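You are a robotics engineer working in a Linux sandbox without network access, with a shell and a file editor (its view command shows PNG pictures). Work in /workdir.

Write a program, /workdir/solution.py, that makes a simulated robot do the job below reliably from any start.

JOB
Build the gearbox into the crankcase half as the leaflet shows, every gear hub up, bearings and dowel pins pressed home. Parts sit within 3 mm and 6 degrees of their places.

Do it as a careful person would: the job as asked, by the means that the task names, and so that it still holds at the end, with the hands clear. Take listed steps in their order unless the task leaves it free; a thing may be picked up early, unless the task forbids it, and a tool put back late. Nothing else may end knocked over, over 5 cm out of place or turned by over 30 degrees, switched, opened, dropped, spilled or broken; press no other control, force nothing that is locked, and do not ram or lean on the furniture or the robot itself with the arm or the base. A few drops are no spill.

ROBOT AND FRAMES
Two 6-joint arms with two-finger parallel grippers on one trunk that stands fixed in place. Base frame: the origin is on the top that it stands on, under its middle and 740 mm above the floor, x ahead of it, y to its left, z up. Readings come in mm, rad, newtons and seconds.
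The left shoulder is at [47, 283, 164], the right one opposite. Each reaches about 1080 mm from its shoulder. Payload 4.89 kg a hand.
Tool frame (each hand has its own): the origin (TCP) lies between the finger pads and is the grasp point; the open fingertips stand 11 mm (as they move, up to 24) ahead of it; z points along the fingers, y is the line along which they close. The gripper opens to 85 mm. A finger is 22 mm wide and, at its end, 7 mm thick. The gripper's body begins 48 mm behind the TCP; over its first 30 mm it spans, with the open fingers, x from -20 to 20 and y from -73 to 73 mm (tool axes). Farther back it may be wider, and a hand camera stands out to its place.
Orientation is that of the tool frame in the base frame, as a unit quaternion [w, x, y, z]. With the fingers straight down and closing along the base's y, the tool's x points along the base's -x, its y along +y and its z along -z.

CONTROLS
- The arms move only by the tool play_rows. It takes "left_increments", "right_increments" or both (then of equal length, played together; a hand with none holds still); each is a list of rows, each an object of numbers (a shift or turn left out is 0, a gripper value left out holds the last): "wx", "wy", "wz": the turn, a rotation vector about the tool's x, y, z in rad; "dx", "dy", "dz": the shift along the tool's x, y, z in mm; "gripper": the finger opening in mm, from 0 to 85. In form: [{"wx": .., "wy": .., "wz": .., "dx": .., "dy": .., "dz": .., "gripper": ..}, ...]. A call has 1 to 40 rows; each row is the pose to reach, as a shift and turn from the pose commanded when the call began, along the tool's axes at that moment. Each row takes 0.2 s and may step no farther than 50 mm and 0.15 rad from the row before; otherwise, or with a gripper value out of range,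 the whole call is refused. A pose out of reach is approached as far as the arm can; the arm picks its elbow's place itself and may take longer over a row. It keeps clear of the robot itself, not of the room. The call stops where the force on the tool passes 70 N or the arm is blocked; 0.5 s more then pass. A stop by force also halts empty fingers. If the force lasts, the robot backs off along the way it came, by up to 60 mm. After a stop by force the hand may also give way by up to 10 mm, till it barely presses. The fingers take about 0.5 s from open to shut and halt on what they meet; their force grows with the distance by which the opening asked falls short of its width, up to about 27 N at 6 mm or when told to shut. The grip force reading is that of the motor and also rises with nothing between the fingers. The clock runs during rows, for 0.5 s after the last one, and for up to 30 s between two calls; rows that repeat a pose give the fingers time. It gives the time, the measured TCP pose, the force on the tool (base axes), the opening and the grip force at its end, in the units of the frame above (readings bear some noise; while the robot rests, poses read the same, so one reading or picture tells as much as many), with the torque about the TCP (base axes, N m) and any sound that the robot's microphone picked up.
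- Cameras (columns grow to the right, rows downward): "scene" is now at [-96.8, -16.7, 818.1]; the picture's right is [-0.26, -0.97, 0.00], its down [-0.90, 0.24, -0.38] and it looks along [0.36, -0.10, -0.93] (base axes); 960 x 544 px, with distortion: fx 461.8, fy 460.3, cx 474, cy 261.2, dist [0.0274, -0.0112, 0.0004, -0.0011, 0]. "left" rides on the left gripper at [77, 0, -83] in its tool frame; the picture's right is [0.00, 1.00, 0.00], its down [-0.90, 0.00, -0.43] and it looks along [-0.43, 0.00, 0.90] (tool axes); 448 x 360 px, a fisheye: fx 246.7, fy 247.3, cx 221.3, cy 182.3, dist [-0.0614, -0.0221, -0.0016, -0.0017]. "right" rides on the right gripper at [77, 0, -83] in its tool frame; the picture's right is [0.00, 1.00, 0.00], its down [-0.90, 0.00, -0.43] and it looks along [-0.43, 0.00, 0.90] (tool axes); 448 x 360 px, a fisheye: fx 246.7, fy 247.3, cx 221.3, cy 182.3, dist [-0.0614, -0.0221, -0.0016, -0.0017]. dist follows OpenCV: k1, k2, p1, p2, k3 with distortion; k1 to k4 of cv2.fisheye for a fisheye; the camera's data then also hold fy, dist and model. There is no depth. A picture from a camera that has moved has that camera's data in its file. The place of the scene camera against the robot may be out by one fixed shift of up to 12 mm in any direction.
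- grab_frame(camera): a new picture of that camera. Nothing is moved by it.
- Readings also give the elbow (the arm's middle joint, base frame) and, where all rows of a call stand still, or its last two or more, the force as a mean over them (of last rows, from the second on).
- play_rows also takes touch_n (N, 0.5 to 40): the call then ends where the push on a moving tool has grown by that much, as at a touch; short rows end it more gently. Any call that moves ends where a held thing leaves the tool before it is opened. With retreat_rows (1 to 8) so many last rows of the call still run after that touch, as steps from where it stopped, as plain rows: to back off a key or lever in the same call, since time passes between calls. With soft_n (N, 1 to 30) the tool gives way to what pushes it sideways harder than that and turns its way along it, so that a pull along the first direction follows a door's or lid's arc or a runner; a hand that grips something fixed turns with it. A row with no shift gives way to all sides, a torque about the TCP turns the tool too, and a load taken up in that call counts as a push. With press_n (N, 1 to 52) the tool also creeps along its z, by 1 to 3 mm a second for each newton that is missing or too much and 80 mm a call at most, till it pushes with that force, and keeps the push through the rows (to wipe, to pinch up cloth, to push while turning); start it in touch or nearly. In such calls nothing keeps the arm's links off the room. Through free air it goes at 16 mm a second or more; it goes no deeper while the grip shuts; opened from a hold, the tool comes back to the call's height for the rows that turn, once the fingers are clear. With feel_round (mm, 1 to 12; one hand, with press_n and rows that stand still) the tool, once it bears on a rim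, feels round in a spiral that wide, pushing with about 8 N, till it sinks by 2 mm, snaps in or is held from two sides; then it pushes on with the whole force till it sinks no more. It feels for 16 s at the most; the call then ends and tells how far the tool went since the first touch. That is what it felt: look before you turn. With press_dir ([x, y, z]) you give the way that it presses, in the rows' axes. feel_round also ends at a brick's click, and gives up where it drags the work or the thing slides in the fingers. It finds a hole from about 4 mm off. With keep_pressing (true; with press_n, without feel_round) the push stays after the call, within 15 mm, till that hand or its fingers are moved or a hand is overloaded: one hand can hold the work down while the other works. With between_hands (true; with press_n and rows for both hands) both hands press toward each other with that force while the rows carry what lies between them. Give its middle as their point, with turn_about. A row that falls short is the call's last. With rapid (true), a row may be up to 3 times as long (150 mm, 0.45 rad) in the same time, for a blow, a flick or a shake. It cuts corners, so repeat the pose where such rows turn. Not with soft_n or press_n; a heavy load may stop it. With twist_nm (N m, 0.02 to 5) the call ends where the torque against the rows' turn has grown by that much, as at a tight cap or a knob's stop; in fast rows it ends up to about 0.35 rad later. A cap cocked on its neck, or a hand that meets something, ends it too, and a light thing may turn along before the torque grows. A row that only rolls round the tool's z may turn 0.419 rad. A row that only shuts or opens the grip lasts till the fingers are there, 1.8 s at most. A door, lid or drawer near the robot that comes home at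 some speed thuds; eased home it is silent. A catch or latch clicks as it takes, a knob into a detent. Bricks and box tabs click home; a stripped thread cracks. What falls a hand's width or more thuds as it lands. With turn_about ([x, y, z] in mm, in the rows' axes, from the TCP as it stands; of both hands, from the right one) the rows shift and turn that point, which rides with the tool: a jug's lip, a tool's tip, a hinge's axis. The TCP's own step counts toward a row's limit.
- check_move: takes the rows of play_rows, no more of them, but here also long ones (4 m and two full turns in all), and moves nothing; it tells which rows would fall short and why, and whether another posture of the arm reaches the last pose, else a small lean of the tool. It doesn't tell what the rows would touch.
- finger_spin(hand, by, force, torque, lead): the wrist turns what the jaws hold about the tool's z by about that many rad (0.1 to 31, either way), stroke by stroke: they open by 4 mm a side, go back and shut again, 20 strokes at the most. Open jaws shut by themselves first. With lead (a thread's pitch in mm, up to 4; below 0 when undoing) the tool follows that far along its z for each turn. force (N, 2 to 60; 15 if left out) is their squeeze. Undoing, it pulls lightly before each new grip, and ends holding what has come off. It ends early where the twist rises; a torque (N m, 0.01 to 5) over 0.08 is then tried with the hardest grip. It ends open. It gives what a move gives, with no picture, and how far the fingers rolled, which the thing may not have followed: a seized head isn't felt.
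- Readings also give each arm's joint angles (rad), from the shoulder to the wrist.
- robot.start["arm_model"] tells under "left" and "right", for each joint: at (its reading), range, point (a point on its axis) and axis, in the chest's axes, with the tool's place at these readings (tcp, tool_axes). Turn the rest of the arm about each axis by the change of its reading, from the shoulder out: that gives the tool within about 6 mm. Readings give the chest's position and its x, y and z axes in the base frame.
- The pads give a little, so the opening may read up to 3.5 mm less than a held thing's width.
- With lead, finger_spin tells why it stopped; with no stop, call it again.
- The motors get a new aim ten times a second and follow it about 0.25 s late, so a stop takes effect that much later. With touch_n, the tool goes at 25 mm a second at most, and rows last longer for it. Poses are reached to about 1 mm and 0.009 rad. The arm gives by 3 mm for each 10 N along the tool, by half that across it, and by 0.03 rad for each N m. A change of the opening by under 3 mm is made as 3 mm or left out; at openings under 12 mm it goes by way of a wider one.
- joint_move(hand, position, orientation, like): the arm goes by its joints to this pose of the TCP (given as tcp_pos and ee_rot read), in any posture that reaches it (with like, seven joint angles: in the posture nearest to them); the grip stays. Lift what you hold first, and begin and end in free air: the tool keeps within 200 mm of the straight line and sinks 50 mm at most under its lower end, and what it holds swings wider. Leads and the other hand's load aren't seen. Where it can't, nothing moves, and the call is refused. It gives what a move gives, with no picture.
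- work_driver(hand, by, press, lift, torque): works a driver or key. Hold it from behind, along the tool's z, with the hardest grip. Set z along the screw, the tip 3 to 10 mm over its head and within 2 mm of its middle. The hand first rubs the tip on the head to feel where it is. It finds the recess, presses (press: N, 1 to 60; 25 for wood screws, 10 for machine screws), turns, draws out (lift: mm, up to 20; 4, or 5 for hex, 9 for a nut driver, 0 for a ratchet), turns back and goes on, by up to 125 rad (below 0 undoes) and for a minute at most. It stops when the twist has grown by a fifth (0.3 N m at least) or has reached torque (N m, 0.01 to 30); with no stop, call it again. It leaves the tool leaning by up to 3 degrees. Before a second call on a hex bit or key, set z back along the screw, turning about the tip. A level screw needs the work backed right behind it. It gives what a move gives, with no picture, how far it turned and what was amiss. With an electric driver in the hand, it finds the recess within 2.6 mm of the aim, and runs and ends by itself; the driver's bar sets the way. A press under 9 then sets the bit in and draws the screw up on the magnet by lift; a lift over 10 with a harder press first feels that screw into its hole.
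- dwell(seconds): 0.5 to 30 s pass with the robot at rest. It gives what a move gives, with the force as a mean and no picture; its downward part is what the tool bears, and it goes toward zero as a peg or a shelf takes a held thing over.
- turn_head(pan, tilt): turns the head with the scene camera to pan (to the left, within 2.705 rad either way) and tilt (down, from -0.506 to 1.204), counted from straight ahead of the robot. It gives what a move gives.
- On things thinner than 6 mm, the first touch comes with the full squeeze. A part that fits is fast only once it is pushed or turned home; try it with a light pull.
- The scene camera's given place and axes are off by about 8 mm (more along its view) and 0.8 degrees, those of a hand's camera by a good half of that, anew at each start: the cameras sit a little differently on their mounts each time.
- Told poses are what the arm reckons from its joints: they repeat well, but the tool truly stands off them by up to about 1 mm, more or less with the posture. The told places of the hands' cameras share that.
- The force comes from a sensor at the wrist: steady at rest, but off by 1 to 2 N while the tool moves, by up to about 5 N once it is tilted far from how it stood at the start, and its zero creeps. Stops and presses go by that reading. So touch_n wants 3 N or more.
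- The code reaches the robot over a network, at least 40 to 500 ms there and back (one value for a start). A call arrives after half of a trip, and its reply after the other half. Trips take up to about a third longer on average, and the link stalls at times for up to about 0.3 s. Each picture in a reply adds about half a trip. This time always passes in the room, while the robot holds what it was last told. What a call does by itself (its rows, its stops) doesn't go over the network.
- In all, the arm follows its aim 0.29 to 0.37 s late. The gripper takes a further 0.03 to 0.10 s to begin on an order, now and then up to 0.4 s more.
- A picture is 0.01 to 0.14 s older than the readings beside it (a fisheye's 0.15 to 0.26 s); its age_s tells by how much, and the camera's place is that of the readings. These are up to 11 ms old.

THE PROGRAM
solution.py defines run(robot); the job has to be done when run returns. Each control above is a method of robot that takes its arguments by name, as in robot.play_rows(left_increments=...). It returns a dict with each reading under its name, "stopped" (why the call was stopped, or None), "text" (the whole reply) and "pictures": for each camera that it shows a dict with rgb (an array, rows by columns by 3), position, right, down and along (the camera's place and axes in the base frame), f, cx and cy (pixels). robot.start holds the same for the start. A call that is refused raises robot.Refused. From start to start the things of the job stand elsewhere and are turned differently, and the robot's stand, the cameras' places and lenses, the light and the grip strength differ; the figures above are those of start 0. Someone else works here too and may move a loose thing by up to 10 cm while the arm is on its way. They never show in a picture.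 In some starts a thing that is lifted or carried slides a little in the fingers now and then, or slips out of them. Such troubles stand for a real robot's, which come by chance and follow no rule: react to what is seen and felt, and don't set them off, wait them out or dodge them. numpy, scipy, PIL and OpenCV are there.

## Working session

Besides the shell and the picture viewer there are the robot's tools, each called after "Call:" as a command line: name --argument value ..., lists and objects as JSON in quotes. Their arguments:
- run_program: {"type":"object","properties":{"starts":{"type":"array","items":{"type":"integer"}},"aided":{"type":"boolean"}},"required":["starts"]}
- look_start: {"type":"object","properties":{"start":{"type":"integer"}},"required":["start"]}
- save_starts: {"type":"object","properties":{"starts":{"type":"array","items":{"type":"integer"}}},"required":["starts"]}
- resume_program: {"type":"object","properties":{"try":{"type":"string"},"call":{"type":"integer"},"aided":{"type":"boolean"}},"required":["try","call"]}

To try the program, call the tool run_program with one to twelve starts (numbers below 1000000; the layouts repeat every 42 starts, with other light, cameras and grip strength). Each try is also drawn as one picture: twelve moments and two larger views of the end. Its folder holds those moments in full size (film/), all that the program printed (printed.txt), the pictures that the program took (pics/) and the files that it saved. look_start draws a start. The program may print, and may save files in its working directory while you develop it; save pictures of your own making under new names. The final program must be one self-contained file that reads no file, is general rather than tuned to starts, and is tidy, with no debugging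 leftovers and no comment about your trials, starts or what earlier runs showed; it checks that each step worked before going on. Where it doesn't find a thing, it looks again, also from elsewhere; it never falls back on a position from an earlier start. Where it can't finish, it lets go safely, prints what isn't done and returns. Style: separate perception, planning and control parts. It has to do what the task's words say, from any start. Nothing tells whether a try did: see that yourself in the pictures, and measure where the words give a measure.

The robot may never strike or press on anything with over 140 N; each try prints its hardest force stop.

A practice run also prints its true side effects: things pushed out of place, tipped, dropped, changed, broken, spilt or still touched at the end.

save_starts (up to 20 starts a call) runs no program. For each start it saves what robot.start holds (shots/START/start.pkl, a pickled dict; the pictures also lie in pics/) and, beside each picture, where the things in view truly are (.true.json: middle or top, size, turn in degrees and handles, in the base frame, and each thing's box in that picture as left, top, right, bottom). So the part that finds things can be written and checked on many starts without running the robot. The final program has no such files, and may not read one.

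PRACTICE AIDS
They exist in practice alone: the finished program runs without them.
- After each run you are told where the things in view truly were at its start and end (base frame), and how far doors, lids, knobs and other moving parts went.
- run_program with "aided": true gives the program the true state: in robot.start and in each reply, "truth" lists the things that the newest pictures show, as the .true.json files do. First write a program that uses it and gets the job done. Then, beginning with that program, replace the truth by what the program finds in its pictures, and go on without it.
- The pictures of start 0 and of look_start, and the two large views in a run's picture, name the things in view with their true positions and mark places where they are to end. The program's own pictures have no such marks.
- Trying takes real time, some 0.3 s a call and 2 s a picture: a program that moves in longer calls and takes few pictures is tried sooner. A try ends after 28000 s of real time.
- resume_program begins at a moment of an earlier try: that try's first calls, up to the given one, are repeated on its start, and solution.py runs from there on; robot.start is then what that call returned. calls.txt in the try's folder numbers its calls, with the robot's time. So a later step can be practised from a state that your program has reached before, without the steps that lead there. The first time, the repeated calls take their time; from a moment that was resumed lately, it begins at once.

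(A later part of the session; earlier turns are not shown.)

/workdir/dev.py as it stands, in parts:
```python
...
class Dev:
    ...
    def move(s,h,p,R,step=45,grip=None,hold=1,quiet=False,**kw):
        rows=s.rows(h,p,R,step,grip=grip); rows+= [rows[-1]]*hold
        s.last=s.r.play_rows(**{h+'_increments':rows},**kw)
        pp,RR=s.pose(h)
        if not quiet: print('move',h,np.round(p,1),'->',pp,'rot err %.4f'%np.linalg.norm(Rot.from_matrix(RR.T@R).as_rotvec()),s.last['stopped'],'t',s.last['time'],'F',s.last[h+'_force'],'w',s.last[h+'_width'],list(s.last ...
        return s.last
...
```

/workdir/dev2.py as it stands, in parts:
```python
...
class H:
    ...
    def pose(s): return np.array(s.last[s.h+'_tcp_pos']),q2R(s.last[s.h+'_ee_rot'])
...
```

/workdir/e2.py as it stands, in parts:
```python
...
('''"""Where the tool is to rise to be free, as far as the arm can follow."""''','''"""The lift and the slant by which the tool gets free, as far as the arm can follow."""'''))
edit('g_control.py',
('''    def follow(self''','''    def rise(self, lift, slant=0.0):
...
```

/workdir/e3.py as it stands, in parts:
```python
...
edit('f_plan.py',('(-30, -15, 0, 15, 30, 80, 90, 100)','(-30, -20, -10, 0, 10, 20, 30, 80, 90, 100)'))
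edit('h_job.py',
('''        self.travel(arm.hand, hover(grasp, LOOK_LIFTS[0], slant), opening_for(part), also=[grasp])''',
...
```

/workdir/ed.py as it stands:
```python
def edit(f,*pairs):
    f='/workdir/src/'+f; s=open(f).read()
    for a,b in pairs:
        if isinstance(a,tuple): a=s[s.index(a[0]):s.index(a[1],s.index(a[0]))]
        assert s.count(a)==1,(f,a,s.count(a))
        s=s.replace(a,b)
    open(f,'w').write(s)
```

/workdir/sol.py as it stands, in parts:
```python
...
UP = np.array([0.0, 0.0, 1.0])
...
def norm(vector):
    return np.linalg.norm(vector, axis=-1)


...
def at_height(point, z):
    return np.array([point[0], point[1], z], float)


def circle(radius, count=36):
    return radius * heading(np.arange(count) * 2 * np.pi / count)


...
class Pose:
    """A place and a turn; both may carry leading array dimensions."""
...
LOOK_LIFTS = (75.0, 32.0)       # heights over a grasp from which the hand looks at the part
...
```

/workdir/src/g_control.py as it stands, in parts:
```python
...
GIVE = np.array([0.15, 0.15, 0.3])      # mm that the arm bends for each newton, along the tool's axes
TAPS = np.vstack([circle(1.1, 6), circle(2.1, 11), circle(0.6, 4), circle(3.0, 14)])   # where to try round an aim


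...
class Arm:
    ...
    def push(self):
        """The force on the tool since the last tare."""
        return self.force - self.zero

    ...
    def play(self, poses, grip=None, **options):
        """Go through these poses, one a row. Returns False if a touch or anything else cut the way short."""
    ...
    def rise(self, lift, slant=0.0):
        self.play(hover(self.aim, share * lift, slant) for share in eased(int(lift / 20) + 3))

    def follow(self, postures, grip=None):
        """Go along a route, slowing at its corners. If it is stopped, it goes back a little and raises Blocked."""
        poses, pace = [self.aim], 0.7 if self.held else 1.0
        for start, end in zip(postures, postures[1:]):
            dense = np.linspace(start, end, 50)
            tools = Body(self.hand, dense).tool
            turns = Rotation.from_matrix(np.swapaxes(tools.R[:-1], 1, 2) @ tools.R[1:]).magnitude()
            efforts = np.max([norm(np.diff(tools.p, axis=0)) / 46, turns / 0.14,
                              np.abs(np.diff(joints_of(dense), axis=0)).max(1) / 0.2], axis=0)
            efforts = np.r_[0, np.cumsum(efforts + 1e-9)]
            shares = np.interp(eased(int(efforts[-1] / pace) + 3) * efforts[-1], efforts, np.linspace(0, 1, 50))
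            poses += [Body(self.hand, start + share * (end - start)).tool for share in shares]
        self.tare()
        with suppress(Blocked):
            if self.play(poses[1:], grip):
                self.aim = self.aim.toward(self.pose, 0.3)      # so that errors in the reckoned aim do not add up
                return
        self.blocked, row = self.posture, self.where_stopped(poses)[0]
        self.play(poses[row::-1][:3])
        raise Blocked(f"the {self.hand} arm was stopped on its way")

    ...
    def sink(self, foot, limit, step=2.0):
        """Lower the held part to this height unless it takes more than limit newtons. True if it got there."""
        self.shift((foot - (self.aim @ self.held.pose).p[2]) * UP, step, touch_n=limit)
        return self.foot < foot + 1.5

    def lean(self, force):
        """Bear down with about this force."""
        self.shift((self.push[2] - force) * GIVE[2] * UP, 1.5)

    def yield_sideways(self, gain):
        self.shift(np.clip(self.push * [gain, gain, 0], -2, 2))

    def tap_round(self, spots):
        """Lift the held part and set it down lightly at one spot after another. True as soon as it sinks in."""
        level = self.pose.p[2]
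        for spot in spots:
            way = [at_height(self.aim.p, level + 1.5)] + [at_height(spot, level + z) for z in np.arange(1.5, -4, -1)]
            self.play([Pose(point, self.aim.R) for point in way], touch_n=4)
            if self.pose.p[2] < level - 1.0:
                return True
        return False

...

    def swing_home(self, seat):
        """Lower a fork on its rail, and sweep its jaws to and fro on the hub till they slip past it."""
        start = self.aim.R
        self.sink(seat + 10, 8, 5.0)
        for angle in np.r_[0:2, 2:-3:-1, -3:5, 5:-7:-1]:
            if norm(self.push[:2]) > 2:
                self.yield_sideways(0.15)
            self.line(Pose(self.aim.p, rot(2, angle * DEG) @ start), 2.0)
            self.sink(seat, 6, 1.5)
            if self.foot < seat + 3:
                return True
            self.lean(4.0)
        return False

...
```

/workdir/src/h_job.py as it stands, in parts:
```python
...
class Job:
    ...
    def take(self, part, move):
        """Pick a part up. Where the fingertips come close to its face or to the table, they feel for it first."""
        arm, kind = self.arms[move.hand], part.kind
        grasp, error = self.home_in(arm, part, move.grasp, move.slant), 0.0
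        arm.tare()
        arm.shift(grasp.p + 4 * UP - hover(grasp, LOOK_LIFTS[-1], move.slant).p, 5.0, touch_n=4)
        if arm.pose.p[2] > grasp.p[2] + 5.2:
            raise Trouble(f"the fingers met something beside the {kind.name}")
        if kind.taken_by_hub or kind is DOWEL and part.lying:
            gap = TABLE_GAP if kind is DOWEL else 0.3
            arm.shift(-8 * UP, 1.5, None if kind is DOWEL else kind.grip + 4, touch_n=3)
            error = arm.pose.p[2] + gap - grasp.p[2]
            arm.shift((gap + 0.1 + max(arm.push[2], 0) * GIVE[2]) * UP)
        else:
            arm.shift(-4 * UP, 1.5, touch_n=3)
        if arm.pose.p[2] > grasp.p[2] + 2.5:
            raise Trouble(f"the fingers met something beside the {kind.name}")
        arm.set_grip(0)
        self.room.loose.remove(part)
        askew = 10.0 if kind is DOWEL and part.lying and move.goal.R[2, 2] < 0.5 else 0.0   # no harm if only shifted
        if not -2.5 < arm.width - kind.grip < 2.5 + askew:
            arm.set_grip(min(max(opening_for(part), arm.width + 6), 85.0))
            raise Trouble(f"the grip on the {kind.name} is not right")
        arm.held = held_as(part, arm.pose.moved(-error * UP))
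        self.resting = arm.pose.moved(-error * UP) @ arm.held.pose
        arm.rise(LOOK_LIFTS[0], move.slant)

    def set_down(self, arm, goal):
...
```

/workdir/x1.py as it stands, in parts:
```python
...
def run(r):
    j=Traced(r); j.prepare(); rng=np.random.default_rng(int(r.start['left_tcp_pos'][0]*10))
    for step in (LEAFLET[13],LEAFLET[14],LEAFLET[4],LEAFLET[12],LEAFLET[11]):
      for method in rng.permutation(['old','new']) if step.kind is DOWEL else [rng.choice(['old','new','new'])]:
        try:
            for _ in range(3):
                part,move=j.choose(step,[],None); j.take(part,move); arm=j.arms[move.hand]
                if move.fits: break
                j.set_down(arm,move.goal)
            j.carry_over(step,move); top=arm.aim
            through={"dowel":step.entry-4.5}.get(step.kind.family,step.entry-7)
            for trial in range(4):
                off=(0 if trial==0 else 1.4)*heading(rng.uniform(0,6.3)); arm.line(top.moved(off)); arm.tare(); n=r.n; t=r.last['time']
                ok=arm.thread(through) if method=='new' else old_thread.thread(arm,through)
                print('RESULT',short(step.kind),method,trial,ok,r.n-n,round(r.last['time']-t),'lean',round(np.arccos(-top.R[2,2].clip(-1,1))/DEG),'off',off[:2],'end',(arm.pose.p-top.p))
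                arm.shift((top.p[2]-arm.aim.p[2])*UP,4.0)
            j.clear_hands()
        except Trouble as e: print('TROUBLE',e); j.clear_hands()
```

```bash
cd /workdir; cat solution.py; grep -B52 -m1 "RESULT dopi new 0 False" runs/025_start110/log.txt | cut -c7-100; grep -A3 -B3 "TROUBLE" runs/025*/log.txt | cut -c1-230
```

```text
import sys; sys.path.insert(0,"/workdir")
from x1 import run
[189] r n4t6 [183.2, -175.4, 84.3] F [-0.8, 0.5, -0.2] w 9.6 t 406.8  
[190] pic right #28
[191] r n1 [184.5, -175.5, 84.1] F [-1.1, 0.6, -0.1] w 9.6 t 408.1  
[192] r n1 [183.3, -176.5, 84.1] F [-1.0, 0.7, -0.7] w 9.6 t 409.2  
and None None None
[193] r n1 [183.3, -176.4, 84.1] F [-1.1, 0.8, -0.5] w 9.6 t 410.2  
[194] r n11t6 [184.0, -175.9, 73.4] F [-0.7, 0.4, -0.2] w 9.6 t 413.3 TOUCH 
[195] r n2 [183.8, -175.8, 73.7] F [1.8, -0.8, 3.9] w 9.6 t 414.5  
[196] r n1 [183.8, -176.2, 72.9] F [0.9, 1.7, 4.0] w 9.6 t 415.5  
[197] r n1t6 [183.8, -176.2, 72.9] F [0.8, 1.6, 3.9] w 9.6 t 416.5  
[198] r n1 [183.8, -176.2, 72.9] F [0.8, 1.3, 3.3] w 9.6 t 417.6  
[199] r n1 [183.8, -176.1, 72.9] F [-1.1, -1.3, 7.3] w 9.6 t 418.6  
[200] r n1t6 [183.9, -176.1, 72.9] F [-0.3, -0.9, 4.4] w 9.6 t 419.6  
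[201] r n1 [183.9, -176.1, 72.9] F [-0.2, -0.9, 4.5] w 9.6 t 420.6  
[202] r n1 [183.9, -176.2, 72.9] F [-2.8, 2.3, 7.2] w 9.6 t 421.6  
[203] r n1t6 [184.3, -176.1, 73.0] F [-2.4, 0.0, 4.6] w 9.6 t 422.6  
[204] r n1 [184.3, -176.1, 73.0] F [-2.4, 0.1, 4.4] w 9.6 t 423.7  
[205] r n7t4 [184.3, -176.1, 73.0] F [-0.7, 0.5, 0.6] w 9.6 t 425.7 TOUCH 
[206] r n7t4 [183.9, -175.3, 73.7] F [-1.0, -2.8, 0.9] w 9.6 t 427.3 TOUCH 
[207] r n7t4 [182.9, -174.7, 74.9] F [-0.1, 0.0, 0.0] w 9.6 t 429.0 TOUCH 
[208] r n7t4 [182.2, -175.3, 75.4] F [0.2, 0.4, -0.3] w 9.6 t 430.7 TOUCH 
[209] r n7t4 [182.0, -175.8, 75.5] F [0.0, 1.0, -0.1] w 9.6 t 432.4 TOUCH 
[210] r n7t4 [182.8, -177.4, 75.2] F [-0.3, 1.4, -0.5] w 9.6 t 434.1 TOUCH 
[211] r n7t4 [184.3, -176.2, 73.7] F [-0.9, -0.1, -0.2] w 9.6 t 436.1 TOUCH 
[212] r n7t4 [183.9, -175.5, 73.1] F [-1.3, 0.2, -0.6] w 9.6 t 437.9 TOUCH 
[213] r n7t4 [183.6, -175.1, 74.1] F [-0.5, 0.2, -0.6] w 9.6 t 439.7 TOUCH 
[214] r n7t4 [182.5, -174.7, 74.4] F [-0.5, 0.6, -0.6] w 9.6 t 441.3 TOUCH 
[215] r n7t4 [181.3, -174.2, 75.0] F [-0.7, 0.4, -0.6] w 9.6 t 442.6 TOUCH 
[216] r n7t4 [180.5, -175.0, 75.4] F [-0.2, 0.8, 0.1] w 9.6 t 444.2 TOUCH 
[217] r n7t4 [179.6, -176.4, 75.8] F [-1.1, 1.2, 0.0] w 9.6 t 445.7 TOUCH 
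[218] r n7t4 [180.3, -177.6, 76.0] F [-1.4, 0.6, -0.5] w 9.6 t 447.3 TOUCH 
[219] r n7t4 [180.9, -178.5, 75.8] F [-0.7, 0.9, -0.6] w 9.6 t 449.1 TOUCH 
[220] r n7t4 [183.0, -179.0, 75.6] F [-0.9, 1.1, -0.4] w 9.6 t 450.7 TOUCH 
[221] r n7t4 [184.4, -177.6, 75.3] F [-1.1, 0.6, -0.5] w 9.6 t 452.4 TOUCH 
[222] r n7t4 [183.6, -176.1, 74.1] F [-1.5, 1.5, -0.3] w 9.6 t 454.2 TOUCH 
[223] r n7t4 [183.2, -175.1, 72.9] F [-1.2, 0.4, 0.1] w 9.6 t 456.1 TOUCH 
[224] r n7t4 [183.0, -175.3, 72.9] F [-0.9, 0.9, 0.1] w 9.6 t 458.0 TOUCH 
[225] r n7t4 [182.9, -176.3, 74.6] F [-0.7, 0.8, -0.2] w 9.6 t 459.8 TOUCH 
[226] r n7t4 [184.4, -176.4, 74.7] F [-1.4, -0.2, -0.9] w 9.6 t 461.3 TOUCH 
[227] r n7t4 [185.1, -175.7, 75.0] F [-1.8, -0.2, -0.1] w 9.6 t 462.6 TOUCH 
[228] r n7t4 [185.1, -175.6, 75.0] F [-1.3, 0.5, -0.3] w 9.6 t 463.6 TOUCH 
[229] r n7t4 [185.3, -174.0, 75.2] F [-0.8, -0.3, 0.0] w 9.6 t 464.9 TOUCH 
[230] r n7t4 [183.1, -172.8, 75.3] F [-0.2, -0.2, -0.6] w 9.6 t 466.2 TOUCH 
[231] r n7t4 [183.0, -172.5, 75.4] F [-1.6, -3.2, 1.2] w 9.6 t 467.4 TOUCH 
[232] r n7t4 [181.0, -172.7, 75.8] F [-0.4, 0.1, 0.1] w 9.6 t 469.0 TOUCH 
[233] r n7t4 [178.8, -174.2, 75.9] F [-0.7, 1.0, 0.0] w 9.6 t 470.7 TOUCH 
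[234] r n7t4 [178.4, -175.6, 76.1] F [-0.5, 0.9, 0.1] w 9.6 t 472.5 TOUCH 
[235] r n7t4 [179.6, -178.7, 75.8] F [-0.8, 1.0, -0.1] w 9.6 t 474.3 TOUCH 
[236] r n7t4 [180.4, -178.9, 75.7] F [-1.3, 0.9, -0.5] w 9.6 t 475.7 TOUCH 
[237] r n7t4 [182.6, -180.0, 75.9] F [-1.4, 0.4, 0.0] w 9.6 t 477.3 TOUCH 
[238] r n7t4 [184.4, -179.7, 75.8] F [-1.1, 0.7, 0.0] w 9.6 t 478.8 TOUCH 
[239] r n7t4 [186.0, -178.3, 75.3] F [-1.2, 0.4, 0.0] w 9.6 t 480.4 TOUCH 
 dopi new 0 False 46 70 lean 45 off [ 0. -0.] end [ 3.2 -2.6 -8.8]
runs/025_start100/log.txt-      [49] l n1 [205.6, 363.2, 24.3] F [1.2, -3.8, -0.3] w 27.9 t 137.5  
runs/025_start100/log.txt-      [50] l n2 [205.7, 363.2, 24.3] F [1.0, -4.0, -0.3] w 9.9 t 139.1  
runs/025_start100/log.txt-      [51] l n6 [205.0, 363.0, 91.1] F [0.7, -4.2, 0.4] w 9.9 t 141.1  !!SHORT row 6 (row 6: the arm would meet the robot's body; short by 8.0 mm and 0.0 rad) 
runs/025_start100/log.txt:TROUBLE the left arm fell short
runs/025_start100/log.txt-      [52] l n3 [205.0, 363.0, 91.1] F [0.6, -4.2, 0.2] w 9.9 t 142.3  !!SHORT row 2 (row 2: the arm would meet the robot's body; short by 6.0 mm and 0.0 rad) 
runs/025_start100/log.txt-      [53] l n20 [368.8, 594.1, 100.0] F [-1.6, -1.5, -1.8] w 9.9 t 147.4  
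runs/025_start100/log.txt-      [54] l n15t4 [369.1, 594.0, 29.5] F [-1.3, -1.1, -1.6] w 9.9 t 151.3  
--
runs/025_start102/log.txt-      [361] l n3t3 [486.6, 190.6, 30.2] F [0.4, 0.0, -0.1] w 27.6 t 764.4  
runs/025_start102/log.txt-      [362] l n2 [486.6, 190.6, 30.4] F [0.1, 0.3, -0.2] w 17.2 t 765.9  
runs/025_start102/log.txt-      [363] l n6 [486.2, 190.9, 100.0] F [0.7, 0.3, -0.5] w 0.0 t 767.7 !!STOP stopped in row 6 (left hand): the held thing left the tool; the commanded pose is now the measured one 
runs/025_start102/log.txt:TROUBLE the wide shift fork has slipped out
runs/025_start102/log.txt-large ball bearing: left fit cost 0.0 at [441.2  87.8   6. ] drop 0.0 tilt 0 cpu 1 t 767.7
runs/025_start102/log.txt-      [364] l n21 [447.4, 97.1, 100.4] F [0.1, 0.4, -0.5] w 50.4 t 773.8  
runs/025_start102/log.txt-      [365] l n3 [442.2, 88.0, 100.1] F [0.3, 0.9, -0.6] w 50.4 t 775.2  
--
runs/025_start110/log.txt-      [344] r n5 [347.6, 197.2, 59.3] F [-0.4, -0.4, 0.7] w 27.6 t 669.3  
runs/025_start110/log.txt-      [345] pic right #30
runs/025_start110/log.txt-   stock 16 wish:0.77/0.9 nash:0.72/0.9 XLbl:0.92/1.2 smbl:0.90/1.1 dopiL:0.90/0.8 labl:0.88/1.0 XSsi:0.84/1.2 XSbl:0.84/1.2 XLsi:0.80/0.9 lasi:0.80/1.5 wobl:0.78/1.2 shdr:0.73/1.1 smsi:0.72/1.5 dopiL:0.7
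runs/025_start110/log.txt:TROUBLE the dowel pin is not where it was
runs/025_start110/log.txt-      [346] r n5 [347.7, 197.0, 99.7] F [-0.4, -0.1, -0.2] w 27.6 t 671.7  
runs/025_start110/log.txt-wide shift fork: right fit cost 4.5 at [448.2 152.5   8. ] drop 0.0 tilt 0 cpu 0 t 671.7
runs/025_start110/log.txt-      [347] r n23 [399.0, 187.4, 133.0] F [-0.4, -0.4, 0.2] w 27.6 t 677.8  
```

```bash
cd /workdir && python - <<'E'
from ed import edit
edit('g_control.py',
(("    def tap_round","    def swing_home"),'''    def tap(self, spot):
        """Lift the held part over a spot and set it down lightly. Returns how far above the spot the tool stops."""
        way = [at_height(self.aim.p, spot[2] + 2.5)] + [spot + z * UP for z in np.arange(2.5, -4, -1.2)]
        self.play([Pose(point, self.aim.R) for point in way], touch_n=4)
        return self.pose.p[2] - spot[2]

    def tap_round(self):
        """Tap in widening rings for a place where the held part sinks deeper, and stay at the deepest."""
        centre = at_height(self.aim.p, self.pose.p[2])
        for ring in (circle(1.4, 6), circle(2.8, 11)):
            rises = []
            for spot in centre + ring:
                rises.append(self.tap(spot))
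                if rises[-1] < -0.5:
                    return
            if np.median(rises) > 0.9:
                break
        self.tap(centre)

    def thread(self, foot):
        """Work the held part down to this height, onto a shaft or into a hole. True if it got there."""
        blocked, tries = [], 0
        while tries < 6 and len(blocked) < 14:
            if self.sink(foot, 10 if tries < 3 else 15):
                if norm(self.push[:2]) > 2:
                    self.yield_sideways(0.17)
                return True
            self.lean(9 if tries < 3 else 14)
            tries = sum(abs(level - self.foot) < 0.6 for level in blocked) + 1
            blocked.append(self.foot)
            if tries % 3 and norm(self.push[:2]) > 1.3:
                self.yield_sideways(0.25)
            else:
                self.tap_round()
        return False

'''),
("""TAPS = np.vstack([circle(1.1, 6), circle(2.1, 11), circle(0.6, 4), circle(3.0, 14)])   # where to try round an aim
""",""))
edit('h_job.py',("""        arm.rise(LOOK_LIFTS[0], move.slant)
""","""        with suppress(Blocked):
            arm.rise(LOOK_LIFTS[0], move.slant)
"""))
E
python build.py; sed -i "s/(LEAFLET\[13\],LEAFLET\[14\],LEAFLET\[4\],LEAFLET\[12\],LEAFLET\[11\])/(LEAFLET[13],LEAFLET[14],LEAFLET[12],LEAFLET[11])/; s/rng.permutation(\['old','new'\])/['new','new']/; s/rng.choice(\['old','new','new'\])/'new'/; s/else 1.4)/else 1.6)/" x1.py; grep -n "for step\|for method" x1.py
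```

```text
6:    for step in (LEAFLET[13],LEAFLET[14],LEAFLET[12],LEAFLET[11]):
7:      for method in ['new','new'] if step.kind is DOWEL else ['new']:
```

Call:
run_program --starts '[100,102,107,110]'

```text
start 100: the program ran to its end; ended at 779 s after 407 calls; force stops 0; side effects: none; picture: runs/026_start100/film.png
truly, at the start (base frame, mm): smallest black gear middle [310.0, 542.0, 9.0], turned -134.0 degrees; largest silver gear middle [491.0, -163.0, 9.0], turned -140.0 degrees; small black gear middle [279.0, 355.0, 9.0], turned -110.0 degrees; large silver gear middle [287.0, -91.0, 9.0], turned -133.0 degrees; large black gear middle [371.0, 284.0, 9.0], turned 8.0 degrees; small silver gear middle [154.0, -202.0, 9.0], turned 26.0 degrees; largest black gear middle [363.0, 393.0, 9.0], turned 156.0 degrees; smallest silver gear middle [160.0, 96.0, 9.0], turned -157.0 degrees; wide shift fork middle [485.0, 441.0, 8.0], turned 168.0 degrees; narrow shift fork middle [393.0, 52.0, 8.0], turned 144.0 degrees; shift drum middle [404.0, 495.0, 35.0], turned -178.0 degrees; small ball bearing middle [284.0, 432.0, 5.0], turned -12.0 degrees; large ball bearing middle [178.0, 12.0, 6.0], turned -101.0 degrees; dowel pin middle [189.0, 350.0, 5.0], turned -49.0 degrees; dowel pin middle [329.0, 465.0, 5.0], turned -93.0 degrees; gearbox leaflet middle [578.0, 145.0, 133.0], turned -91.0 degrees
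truly, at the end (base frame, mm): smallest black gear middle [310.0, 542.0, 9.0], turned -134.0 degrees; largest silver gear middle [491.0, -163.0, 9.0], turned -140.0 degrees; small black gear middle [279.0, 355.0, 9.0], turned -110.0 degrees; large silver gear middle [287.0, -91.0, 9.0], turned -133.0 degrees; large black gear middle [371.0, 284.0, 9.0], turned 8.0 degrees; small silver gear middle [154.0, -202.0, 9.0], turned 26.0 degrees; largest black gear middle [363.0, 393.0, 9.0], turned 156.0 degrees; smallest silver gear middle [160.0, 96.0, 9.0], turned -157.0 degrees; wide shift fork middle [485.0, 441.0, 8.0], turned 168.0 degrees; narrow shift fork middle [393.0, 52.0, 8.0], turned 144.0 degrees; shift drum middle [404.0, 495.0, 35.0], turned -178.0 degrees; small ball bearing middle [371.0, -164.0, 5.0], turned -13.0 degrees; large ball bearing middle [194.0, -22.0, 6.0], turned -94.0 degrees; dowel pin middle [379.0, 576.0, 5.0], turned 97.0 degrees; dowel pin middle [329.0, 465.0, 5.0], turned -93.0 degrees; red spring middle [388.0, -345.0, 14.0], turned 90.0 degrees

start 102: the program ran to its end; ended at 947 s after 497 calls; force stops 0; side effects: none; picture: runs/026_start102/film.png
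truly, at the start (base frame, mm): smallest black gear middle [479.0, 249.0, 9.0], turned 142.0 degrees; largest silver gear middle [457.0, -131.0, 9.0], turned 138.0 degrees; small black gear middle [379.0, 496.0, 9.0], turned -161.0 degrees; large silver gear middle [182.0, 91.0, 9.0], turned 59.0 degrees; large black gear middle [360.0, 413.0, 9.0], turned 2.0 degrees; small silver gear middle [203.0, -160.0, 9.0], turned 22.0 degrees; largest black gear middle [194.0, 200.0, 9.0], turned 3.0 degrees; smallest silver gear middle [434.0, -13.0, 9.0], turned -42.0 degrees; wide shift fork middle [463.0, 188.0, 8.0], turned -169.0 degrees; narrow shift fork middle [499.0, 519.0, 8.0], turned 4.0 degrees; shift drum middle [444.0, 441.0, 35.0], turned -10.0 degrees; small ball bearing middle [384.0, 350.0, 5.0], turned -86.0 degrees; large ball bearing middle [442.0, 88.0, 6.0], turned 101.0 degrees; dowel pin middle [440.0, 642.0, 5.0], turned 13.0 degrees; dowel pin middle [295.0, 349.0, 5.0], turned -177.0 degrees; gearbox leaflet middle [648.0, 202.0, 133.0], turned -91.0 degrees
truly, at the end (base frame, mm): smallest black gear middle [479.0, 249.0, 9.0], turned 142.0 degrees; largest silver gear middle [457.0, -131.0, 9.0], turned 138.0 degrees; small black gear middle [379.0, 496.0, 9.0], turned -161.0 degrees; large silver gear middle [182.0, 91.0, 9.0], turned 59.0 degrees; large black gear middle [360.0, 413.0, 9.0], turned 2.0 degrees; small silver gear middle [203.0, -160.0, 9.0], turned 22.0 degrees; largest black gear middle [194.0, 200.0, 9.0], turned 3.0 degrees; smallest silver gear middle [434.0, -13.0, 9.0], turned -42.0 degrees; wide shift fork middle [463.0, 188.0, 8.0], turned -169.0 degrees; narrow shift fork middle [499.0, 519.0, 8.0], turned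 4.0 degrees; shift drum middle [444.0, 441.0, 35.0], turned -10.0 degrees; small ball bearing middle [383.0, 587.0, 5.0], turned -75.0 degrees; large ball bearing middle [323.0, 7.0, 6.0], turned 105.0 degrees; dowel pin middle [443.0, 646.0, 5.0], turned -15.0 degrees; dowel pin middle [295.0, 349.0, 5.0], turned -177.0 degrees

start 107: the program ran to its end; ended at 741 s after 361 calls; force stops 0; side effects: none; picture: runs/026_start107/film.png
truly, at the start (base frame, mm): smallest black gear middle [172.0, 262.0, 9.0], turned 137.0 degrees; largest silver gear middle [421.0, -161.0, 9.0], turned 7.0 degrees; small black gear middle [479.0, 317.0, 9.0], turned -131.0 degrees; large silver gear middle [223.0, -17.0, 9.0], turned -90.0 degrees; large black gear middle [326.0, 40.0, 9.0], turned -126.0 degrees; small silver gear middle [211.0, -162.0, 9.0], turned -70.0 degrees; largest black gear middle [421.0, 405.0, 9.0], turned 1.0 degrees; smallest silver gear middle [175.0, 135.0, 9.0], turned -148.0 degrees; wide shift fork middle [482.0, 147.0, 8.0], turned -71.0 degrees; narrow shift fork middle [361.0, 542.0, 8.0], turned -30.0 degrees; shift drum middle [426.0, 225.0, 35.0], turned 28.0 degrees; small ball bearing middle [519.0, 550.0, 5.0], turned -39.0 degrees; large ball bearing middle [403.0, 32.0, 6.0], turned 37.0 degrees; dowel pin middle [546.0, 480.0, 5.0], turned 109.0 degrees; dowel pin middle [225.0, 524.0, 5.0], turned -128.0 degrees; gearbox leaflet middle [635.0, 209.0, 133.0], turned -89.0 degrees
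truly, at the end (base frame, mm): smallest black gear middle [172.0, 262.0, 9.0], turned 137.0 degrees; largest silver gear middle [421.0, -161.0, 9.0], turned 7.0 degrees; small black gear middle [479.0, 317.0, 9.0], turned -131.0 degrees; large silver gear middle [223.0, -17.0, 9.0], turned -90.0 degrees; large black gear middle [326.0, 40.0, 9.0], turned -126.0 degrees; small silver gear middle [211.0, -162.0, 9.0], turned -70.0 degrees; largest black gear middle [421.0, 405.0, 9.0], turned 1.0 degrees; smallest silver gear middle [175.0, 135.0, 9.0], turned -148.0 degrees; wide shift fork middle [482.0, 147.0, 8.0], turned -71.0 degrees; narrow shift fork middle [361.0, 542.0, 8.0], turned -30.0 degrees; shift drum middle [426.0, 225.0, 35.0], turned 28.0 degrees; small ball bearing middle [382.0, 649.0, 5.0], turned -43.0 degrees; large ball bearing middle [426.0, 29.0, 6.0], turned 44.0 degrees; dowel pin middle [444.0, 591.0, 5.0], turned -11.0 degrees; dowel pin middle [158.0, 453.0, 5.0], turned 52.0 degrees

start 110: the program ran to its end; ended at 1110 s after 657 calls; force stops 0; side effects: none; picture: runs/026_start110/film.png
truly, at the start (base frame, mm): smallest black gear middle [127.0, 243.0, 9.0], turned -84.0 degrees; largest silver gear middle [305.0, -514.0, 9.0], turned 80.0 degrees; small black gear middle [64.0, -68.0, 9.0], turned -175.0 degrees; large silver gear middle [95.0, -223.0, 9.0], turned -71.0 degrees; large black gear middle [365.0, -130.0, 9.0], turned -61.0 degrees; small silver gear middle [232.0, -359.0, 9.0], turned -37.0 degrees; largest black gear middle [97.0, 123.0, 9.0], turned -132.0 degrees; smallest silver gear middle [323.0, -235.0, 9.0], turned -143.0 degrees; wide shift fork middle [447.0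, 153.0, 8.0], turned -14.0 degrees; narrow shift fork middle [324.0, 68.0, 8.0], turned 156.0 degrees; shift drum middle [238.0, -269.0, 35.0], turned -55.0 degrees; small ball bearing middle [337.0, -36.0, 5.0], turned 8.0 degrees; large ball bearing middle [346.0, -334.0, 6.0], turned 16.0 degrees; dowel pin middle [245.0, 138.0, 5.0], turned -154.0 degrees; dowel pin middle [363.0, 208.0, 5.0], turned -50.0 degrees; gearbox leaflet middle [546.0, -117.0, 133.0], turned -91.0 degrees
truly, at the end (base frame, mm): smallest black gear middle [127.0, 243.0, 9.0], turned -84.0 degrees; largest silver gear middle [305.0, -514.0, 9.0], turned 80.0 degrees; small black gear middle [64.0, -68.0, 9.0], turned -175.0 degrees; large silver gear middle [95.0, -223.0, 9.0], turned -71.0 degrees; large black gear middle [365.0, -130.0, 9.0], turned -61.0 degrees; largest black gear middle [97.0, 123.0, 9.0], turned -132.0 degrees; wide shift fork middle [447.0, 153.0, 8.0], turned -14.0 degrees; narrow shift fork middle [324.0, 68.0, 8.0], turned 156.0 degrees; shift drum middle [238.0, -269.0, 35.0], turned -55.0 degrees; small ball bearing middle [387.0, 287.0, 5.0], turned 8.0 degrees; large ball bearing middle [383.0, -431.0, 6.0], turned 16.0 degrees; dowel pin middle [246.0, 148.0, 5.0], turned 48.0 degrees; dowel pin middle [368.0, 207.0, 5.0], turned -51.0 degrees; gearbox leaflet middle [546.0, -117.0, 133.0], turned -91.0 degrees
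```

```bash
cd /workdir; grep -h "RESULT\|TROUBLE\|Error" runs/026*/log.txt | awk '/RESULT/{printf "%s%s:%s/%s ", ($4==0?"\n"$2" lean"$9" ":""),$4,$5,$6; next}{printf "\n%s",$0}'
```

```text
dopi lean35 0:True/17 1:True/15 2:True/27 3:True/16 
dopi lean45 0:True/8 1:True/18 2:True/1 3:True/5 
dopi lean45 0:True/2 1:True/1 2:True/1 3:True/1 
dopi lean45 0:True/4 1:True/4 2:True/4 3:True/22 
laba lean0 0:True/2 1:True/11 2:True/12 3:True/2 
smba lean0 0:True/2 1:True/2 2:True/1 3:True/2 
dopi lean45 0:True/1 1:True/10 2:True/18 3:True/31 
dopi lean45 0:True/2 1:True/13 2:True/19 3:True/7 
dopi lean45 0:True/11 1:True/19 2:True/12 3:True/16 
dopi lean45 0:True/5 1:True/7 2:True/10 3:True/19 
laba lean0 0:True/4 1:True/20 2:True/17 3:True/9 
smba lean0 0:True/4 1:True/1 2:True/7 3:True/8 
TROUBLE the dowel pin is not where it was
dopi lean45 0:True/2 1:True/12 2:True/13 3:True/2 
dopi lean45 0:True/5 1:True/2 2:True/1 3:True/4 
dopi lean45 0:True/11 1:True/2 2:True/2 3:True/10 
laba lean0 0:True/5 1:True/24 2:True/18 3:True/13 
smba lean0 0:True/5 1:True/7 2:True/11 3:True/10 
dopi lean45 0:True/4 1:True/8 2:True/6 3:True/7 
dopi lean45 0:True/4 1:True/1 2:True/5 3:True/4 
dopi lean45 0:False/51 1:False/36 2:False/39 3:False/30 
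dopi lean45 0:True/4 1:False/46 2:False/36 3:False/39 
laba lean0 0:True/1 1:True/4 2:True/20 3:False/71 
smba lean1 0:True/1 1:True/2 2:True/7 3:True/4 
```

```bash
cd /workdir; grep -B58 -m1 "RESULT dopi new 0 False" runs/026_start110/log.txt | cut -c7-90; grep "RESULT" runs/026_start110/log.txt | cut -c1-110 | sed -n 9,20p; grep "cal " runs/026_start110/log.txt
```

```text
[156] r n24 [182.9, -175.3, 102.2] F [-0.8, 0.4, 0.0] w 9.6 t 335.7  
[157] r n4t6 [183.0, -175.5, 83.5] F [-0.6, 0.1, 0.0] w 9.6 t 337.3  
[158] pic right #28
[159] r n1 [184.1, -175.6, 83.4] F [-0.8, 0.1, -0.3] w 9.6 t 338.6  
[160] r n1 [184.1, -175.6, 83.4] F [-0.7, 0.1, 0.1] w 9.6 t 339.6  
and None None None
[161] r n1 [184.1, -175.6, 83.4] F [-0.9, 0.3, -0.3] w 9.6 t 340.7  
[162] r n7t10 [184.8, -175.0, 73.4] F [2.9, -0.4, 7.2] w 9.6 t 342.9  
[163] r n1 [184.9, -175.0, 73.4] F [2.9, -0.5, 6.7] w 9.6 t 343.9  
[164] r n1 [185.3, -174.9, 72.9] F [0.0, -1.2, 8.4] w 9.6 t 344.9  
[165] r n1t10 [185.1, -175.0, 72.8] F [-0.4, 1.2, 6.2] w 9.6 t 345.9  
[166] r n1 [185.1, -175.0, 72.8] F [-0.5, 1.2, 6.7] w 9.6 t 346.9  
[167] r n7t4 [185.6, -175.4, 73.2] F [-1.3, 0.4, -0.3] w 9.6 t 348.9 TOUCH 
[168] r n7t4 [185.4, -174.8, 73.3] F [-0.4, -0.3, 0.5] w 9.6 t 350.8 TOUCH 
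[169] r n7t4 [184.6, -174.6, 73.7] F [0.3, 0.2, -0.3] w 9.6 t 352.7 TOUCH 
[170] r n7t4 [183.8, -175.2, 74.4] F [0.4, 0.7, -0.4] w 9.6 t 354.4 TOUCH 
[171] r n7t4 [184.7, -176.1, 74.1] F [-0.3, 1.3, -0.4] w 9.6 t 356.3 TOUCH 
[172] r n7t4 [185.6, -176.3, 74.1] F [-0.9, 1.0, -0.2] w 9.6 t 358.1 TOUCH 
[173] r n7t4 [185.1, -175.0, 73.1] F [0.0, 0.5, 0.4] w 9.6 t 360.1 TOUCH 
[174] r n1t10 [185.0, -175.0, 73.0] F [-1.5, -1.3, 6.6] w 9.6 t 361.2  
[175] r n1 [185.0, -175.0, 73.0] F [-1.7, -0.9, 6.4] w 9.6 t 362.2  
[176] r n7t4 [186.3, -175.5, 73.8] F [-1.8, 0.1, 0.6] w 9.6 t 364.0 TOUCH 
[177] r n7t4 [185.4, -174.8, 72.7] F [-0.1, 0.0, -0.6] w 9.6 t 366.1 TOUCH 
[178] r n7t4 [184.9, -174.9, 73.5] F [0.2, 0.0, -0.2] w 9.6 t 368.0 TOUCH 
[179] r n7t4 [184.1, -175.4, 74.2] F [0.5, 1.1, -0.4] w 9.6 t 369.9 TOUCH 
[180] r n7t4 [184.5, -176.1, 74.1] F [-0.4, 1.7, -0.4] w 9.6 t 371.9 TOUCH 
[181] r n7t4 [185.6, -176.6, 74.3] F [-1.2, 1.0, -0.5] w 9.6 t 373.6 TOUCH 
[182] r n7t4 [184.9, -175.3, 72.9] F [-0.2, 0.3, 0.5] w 9.6 t 375.8 TOUCH 
[183] r n1t15 [184.9, -175.3, 72.8] F [-1.1, -1.6, 7.2] w 9.6 t 376.8  
[184] r n2 [184.9, -175.3, 72.7] F [-2.3, -2.8, 13.3] w 9.6 t 378.1  
[185] r n7t4 [186.4, -175.6, 73.9] F [-0.7, 0.9, -0.6] w 9.6 t 379.8 TOUCH 
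[186] r n7t4 [185.7, -174.8, 73.3] F [-0.6, -0.3, -0.3] w 9.6 t 381.7 TOUCH 
[187] r n7t4 [184.9, -174.8, 73.7] F [-0.1, -0.3, -0.4] w 9.6 t 383.6 TOUCH 
[188] r n7t4 [182.7, -175.2, 75.1] F [-0.4, 0.5, 0.2] w 9.6 t 385.3 TOUCH 
[189] r n7t4 [183.2, -176.4, 75.2] F [-0.8, 0.5, -0.2] w 9.6 t 387.1 TOUCH 
[190] r n7t4 [184.5, -176.8, 74.7] F [-0.6, 1.5, -0.6] w 9.6 t 388.6 TOUCH 
[191] r n7t4 [185.1, -176.1, 73.8] F [-0.2, 1.1, -0.4] w 9.6 t 390.5 TOUCH 
[192] r n2t15 [185.4, -175.7, 72.8] F [-0.4, 3.0, 4.2] w 9.6 t 391.7  
[193] r n2 [185.3, -175.6, 72.6] F [-1.8, 0.5, 12.2] w 9.6 t 392.9  
[194] r n7t4 [185.4, -175.7, 72.8] F [-0.6, 0.7, -0.4] w 9.6 t 394.2 TOUCH 
[195] r n7t4 [185.7, -175.3, 73.1] F [-0.8, 0.2, -0.7] w 9.6 t 395.9 TOUCH 
[196] r n7t4 [183.9, -174.3, 74.8] F [-0.3, 0.4, 0.0] w 9.6 t 397.7 TOUCH 
[197] r n7t4 [183.0, -174.8, 75.3] F [-0.2, 0.9, 0.0] w 9.6 t 399.5 TOUCH 
[198] r n7t4 [183.1, -176.4, 75.0] F [-0.6, 0.7, -0.2] w 9.6 t 401.1 TOUCH 
[199] r n7t4 [185.1, -176.3, 73.4] F [-0.2, 1.2, -0.4] w 9.6 t 403.0 TOUCH 
[200] r n7t4 [184.5, -175.5, 74.0] F [-0.3, 0.6, -0.5] w 9.6 t 404.9 TOUCH 
[201] r n2t15 [184.8, -175.4, 73.0] F [2.0, -1.5, 7.8] w 9.6 t 406.1  
[202] r n2 [184.7, -175.5, 72.7] F [1.6, 0.1, 11.3] w 9.6 t 407.3  
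[203] r n1 [184.8, -175.4, 72.7] F [-2.1, -2.7, 13.8] w 9.6 t 408.3  
[204] r n1t15 [184.9, -175.4, 72.8] F [-1.4, -1.3, 7.4] w 9.6 t 409.4  
[205] r n2 [184.8, -175.4, 72.7] F [-2.9, -2.9, 13.7] w 9.6 t 410.6  
[206] r n7t4 [185.4, -175.6, 73.0] F [-1.1, 0.9, -0.4] w 9.6 t 412.4 TOUCH 
[207] r n7t4 [186.4, -174.5, 74.4] F [-1.2, 0.6, 0.1] w 9.6 t 414.2 TOUCH 
[208] r n7t4 [185.5, -174.9, 73.6] F [-0.4, -0.6, 0.0] w 9.6 t 416.2 TOUCH 
[209] r n7t4 [184.9, -175.3, 72.9] F [-1.3, 0.4, 0.1] w 9.6 t 418.3 TOUCH 
[210] r n7t4 [184.9, -175.5, 74.2] F [-0.8, 0.8, -0.8] w 9.6 t 419.3 TOUCH 
[211] r n7t4 [186.4, -176.4, 74.4] F [-1.1, 0.8, 0.1] w 9.6 t 421.2 TOUCH 
[212] r n7t4 [185.6, -175.5, 72.9] F [-1.0, 0.6, -0.8] w 9.6 t 423.1 TOUCH 
 dopi new 0 False 51 82 lean 45 off [-0.  0.] end [  1.9  -0.4 -10.6]
RESULT dopi new 0 False 51 82 lean 45 off [-0.  0.] end [  1.9  -0.4 -10.6]
RESULT dopi new 1 False 36 56 lean 45 off [ 1.3 -0.9] end [  0.6  -1.1 -10.1]
RESULT dopi new 2 False 39 57 lean 45 off [1.6 0.4] end [  1.   -0.8 -10.6]
RESULT dopi new 3 False 30 43 lean 45 off [-0.9 -1.3] end [ -0.   -0.8 -10.4]
RESULT dopi new 0 True 4 6 lean 45 off [-0.  0.] end [  0.6   0.2 -10.9]
RESULT dopi new 1 False 46 66 lean 45 off [ 1.  -1.3] end [-0.3 -1.  -9.3]
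RESULT dopi new 2 False 36 54 lean 45 off [1.6 0.3] end [ 0.5 -3.3 -8.3]
RESULT dopi new 3 False 39 58 lean 45 off [-1.5 -0.5] end [ 0.5 -2.4 -8.7]
RESULT laba new 0 True 1 2 lean 0 off [-0.  0.] end [  0.3  -0.3 -16.4]
RESULT laba new 1 True 4 6 lean 0 off [-0.2 -1.6] end [  0.4  -0.8 -15.7]
RESULT laba new 2 True 20 27 lean 0 off [-1.6 -0.3] end [  0.   -0.6 -14.3]
RESULT laba new 3 False 71 102 lean 0 off [-1.6  0.3] end [ -0.4  -0.4 -12.8]
   cal left 5 [-2.9 -3.1  0.9 -0.2 -0.2  0. ] [203.8 -93.1   0. ]
   cal right 5 [ 1.8  1.1 -3.1 -0.1 -0.   0. ] [204.6 -91.6   0. ]
```

```bash
cd /workdir && grep -B72 -m1 "RESULT laba new 3 False" runs/026_start110/log.txt | cut -c7-90 | head -50
```

```text
[534] r n1 [200.7, -117.6, 142.9] F [-0.6, -0.8, 0.1] w 38.8 t 919.6  
[535] r n8t10 [200.8, -117.6, 134.5] F [-0.7, -0.2, 1.7] w 38.8 t 921.8 TOUCH 
[536] r n2 [200.7, -117.6, 134.5] F [-2.3, -1.2, 7.0] w 38.8 t 923.1  
[537] r n1 [200.8, -117.6, 134.5] F [-2.2, -1.0, 6.8] w 38.8 t 924.1  
[538] r n3t10 [200.6, -117.7, 133.1] F [-3.9, 0.4, 13.7] w 38.8 t 925.5  
[539] r n1 [200.6, -117.6, 133.0] F [-3.4, -2.3, 12.8] w 38.8 t 926.5  
[540] r n1 [200.6, -117.7, 133.0] F [-2.6, 0.5, 12.3] w 38.8 t 927.5  
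[541] r n1t10 [200.6, -117.7, 132.7] F [-3.2, 0.5, 14.3] w 38.8 t 928.5  
[542] r n2 [200.6, -117.8, 132.6] F [-1.9, 1.3, 9.6] w 38.8 t 929.8  
[543] r n1 [200.5, -117.8, 132.6] F [0.7, 0.3, 8.7] w 38.8 t 930.8  
[544] r n1t10 [200.5, -117.7, 132.6] F [-0.2, -3.1, 12.3] w 38.8 t 931.8  
[545] r n1 [200.5, -117.6, 132.6] F [-0.4, -3.1, 12.5] w 38.8 t 932.8  
[546] r n7t4 [201.4, -117.8, 131.9] F [-0.6, -0.6, 1.6] w 38.8 t 935.2 TOUCH 
[547] r n3t15 [201.6, -117.7, 131.8] F [-3.0, -2.8, 12.1] w 38.8 t 936.7  
[548] r n1 [201.6, -117.7, 131.7] F [-1.4, -4.2, 14.9] w 38.8 t 937.7  
[549] r n1 [201.6, -117.8, 131.7] F [-0.3, -1.1, 14.1] w 38.8 t 938.7  
[550] r n1t10 [201.6, -117.8, 131.7] F [0.1, -0.3, 11.2] w 38.8 t 939.7  
[551] r n1 [201.6, -117.8, 131.7] F [0.0, -0.5, 11.3] w 38.8 t 940.7  
[552] r n7t4 [202.1, -119.0, 133.6] F [-0.9, -0.5, 0.5] w 38.8 t 942.6 TOUCH 
[553] r n7t4 [201.6, -117.9, 131.6] F [-0.6, -1.0, 1.4] w 38.8 t 944.7 TOUCH 
[554] r n7t4 [200.3, -117.6, 132.6] F [-0.1, -0.9, 0.9] w 38.8 t 946.7 TOUCH 
[555] r n7t4 [199.9, -118.4, 133.2] F [-0.9, -0.3, 1.6] w 38.8 t 948.6 TOUCH 
[556] r n7t4 [200.2, -118.9, 133.5] F [-0.3, 0.8, 0.8] w 38.8 t 950.6 TOUCH 
[557] r n7t4 [201.6, -119.4, 133.5] F [-0.9, 0.5, 0.5] w 38.8 t 952.3 TOUCH 
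[558] r n7t4 [201.1, -118.0, 132.1] F [0.5, 0.1, 0.8] w 38.8 t 954.3 TOUCH 
[559] r n3t10 [201.5, -118.0, 131.8] F [-0.7, -0.3, 1.5] w 38.8 t 956.0 TOUCH 
[560] r n2 [201.5, -118.3, 131.9] F [-1.5, 2.0, 5.4] w 38.8 t 957.2  
[561] r n7t4 [201.1, -118.6, 133.7] F [-1.0, -0.5, 0.1] w 38.8 t 958.4 TOUCH 
[562] r n7t4 [202.1, -117.9, 132.3] F [-0.8, -0.7, 0.2] w 38.8 t 960.5 TOUCH 
[563] r n7t4 [201.0, -117.8, 132.1] F [-0.3, -1.7, 1.3] w 38.8 t 962.6 TOUCH 
[564] r n7t4 [200.4, -117.9, 132.5] F [-0.5, -0.6, 1.4] w 38.8 t 964.7 TOUCH 
[565] r n7t4 [201.1, -119.3, 133.0] F [-0.6, 0.3, 0.8] w 38.8 t 966.7 TOUCH 
[566] r n7t4 [201.6, -119.0, 133.0] F [-1.3, 1.1, -0.1] w 38.8 t 968.7 TOUCH 
[567] r n7t4 [201.9, -119.7, 134.0] F [-1.3, 0.0, 0.8] w 38.8 t 969.8 TOUCH 
[568] r n7t4 [202.9, -117.2, 134.2] F [-1.1, -0.9, 1.0] w 38.8 t 971.5 TOUCH 
[569] r n7t4 [203.1, -116.3, 134.7] F [-1.1, -1.1, 1.5] w 38.8 t 972.9 TOUCH 
[570] r n7t4 [201.9, -115.0, 134.8] F [-1.3, -1.6, 0.7] w 38.8 t 974.2 TOUCH 
[571] r n7t4 [199.2, -114.5, 134.2] F [-0.4, -1.0, 1.2] w 38.8 t 976.0 TOUCH 
[572] r n7t4 [198.8, -116.0, 133.6] F [-0.5, -0.9, 1.7] w 38.8 t 977.8 TOUCH 
[573] r n7t4 [198.3, -118.2, 133.0] F [-0.3, -0.4, 1.6] w 38.8 t 979.8 TOUCH 
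[574] r n7t4 [198.9, -119.9, 133.9] F [-0.6, -0.8, 1.1] w 38.8 t 981.6 TOUCH 
[575] r n7t4 [200.4, -119.6, 133.7] F [-0.1, 0.4, 0.9] w 38.8 t 983.5 TOUCH 
[576] r n7t4 [202.2, -120.5, 134.8] F [-1.2, -0.3, 1.0] w 38.8 t 985.0 TOUCH 
[577] r n7t4 [203.3, -119.6, 135.3] F [-1.7, -0.3, 0.9] w 38.8 t 986.4 TOUCH 
[578] r n7t4 [202.1, -117.7, 131.7] F [-0.2, -0.4, 1.4] w 38.8 t 988.7 TOUCH 
[579] r n3t15 [202.1, -117.8, 131.6] F [-2.7, 0.3, 11.6] w 38.8 t 990.1  
[580] r n1 [202.8, -118.1, 129.7] F [0.6, -2.9, 9.4] w 38.8 t 991.1  
[581] r n1 [202.9, -118.2, 129.7] F [-2.3, 0.4, 9.4] w 38.8 t 992.1  
[582] r n1t10 [202.9, -118.2, 129.6] F [-1.7, 1.4, 6.6] w 38.8 t 993.1  
[583] r n1 [202.9, -118.2, 129.6] F [-2.2, 0.7, 9.2] w 38.8 t 994.2  
```

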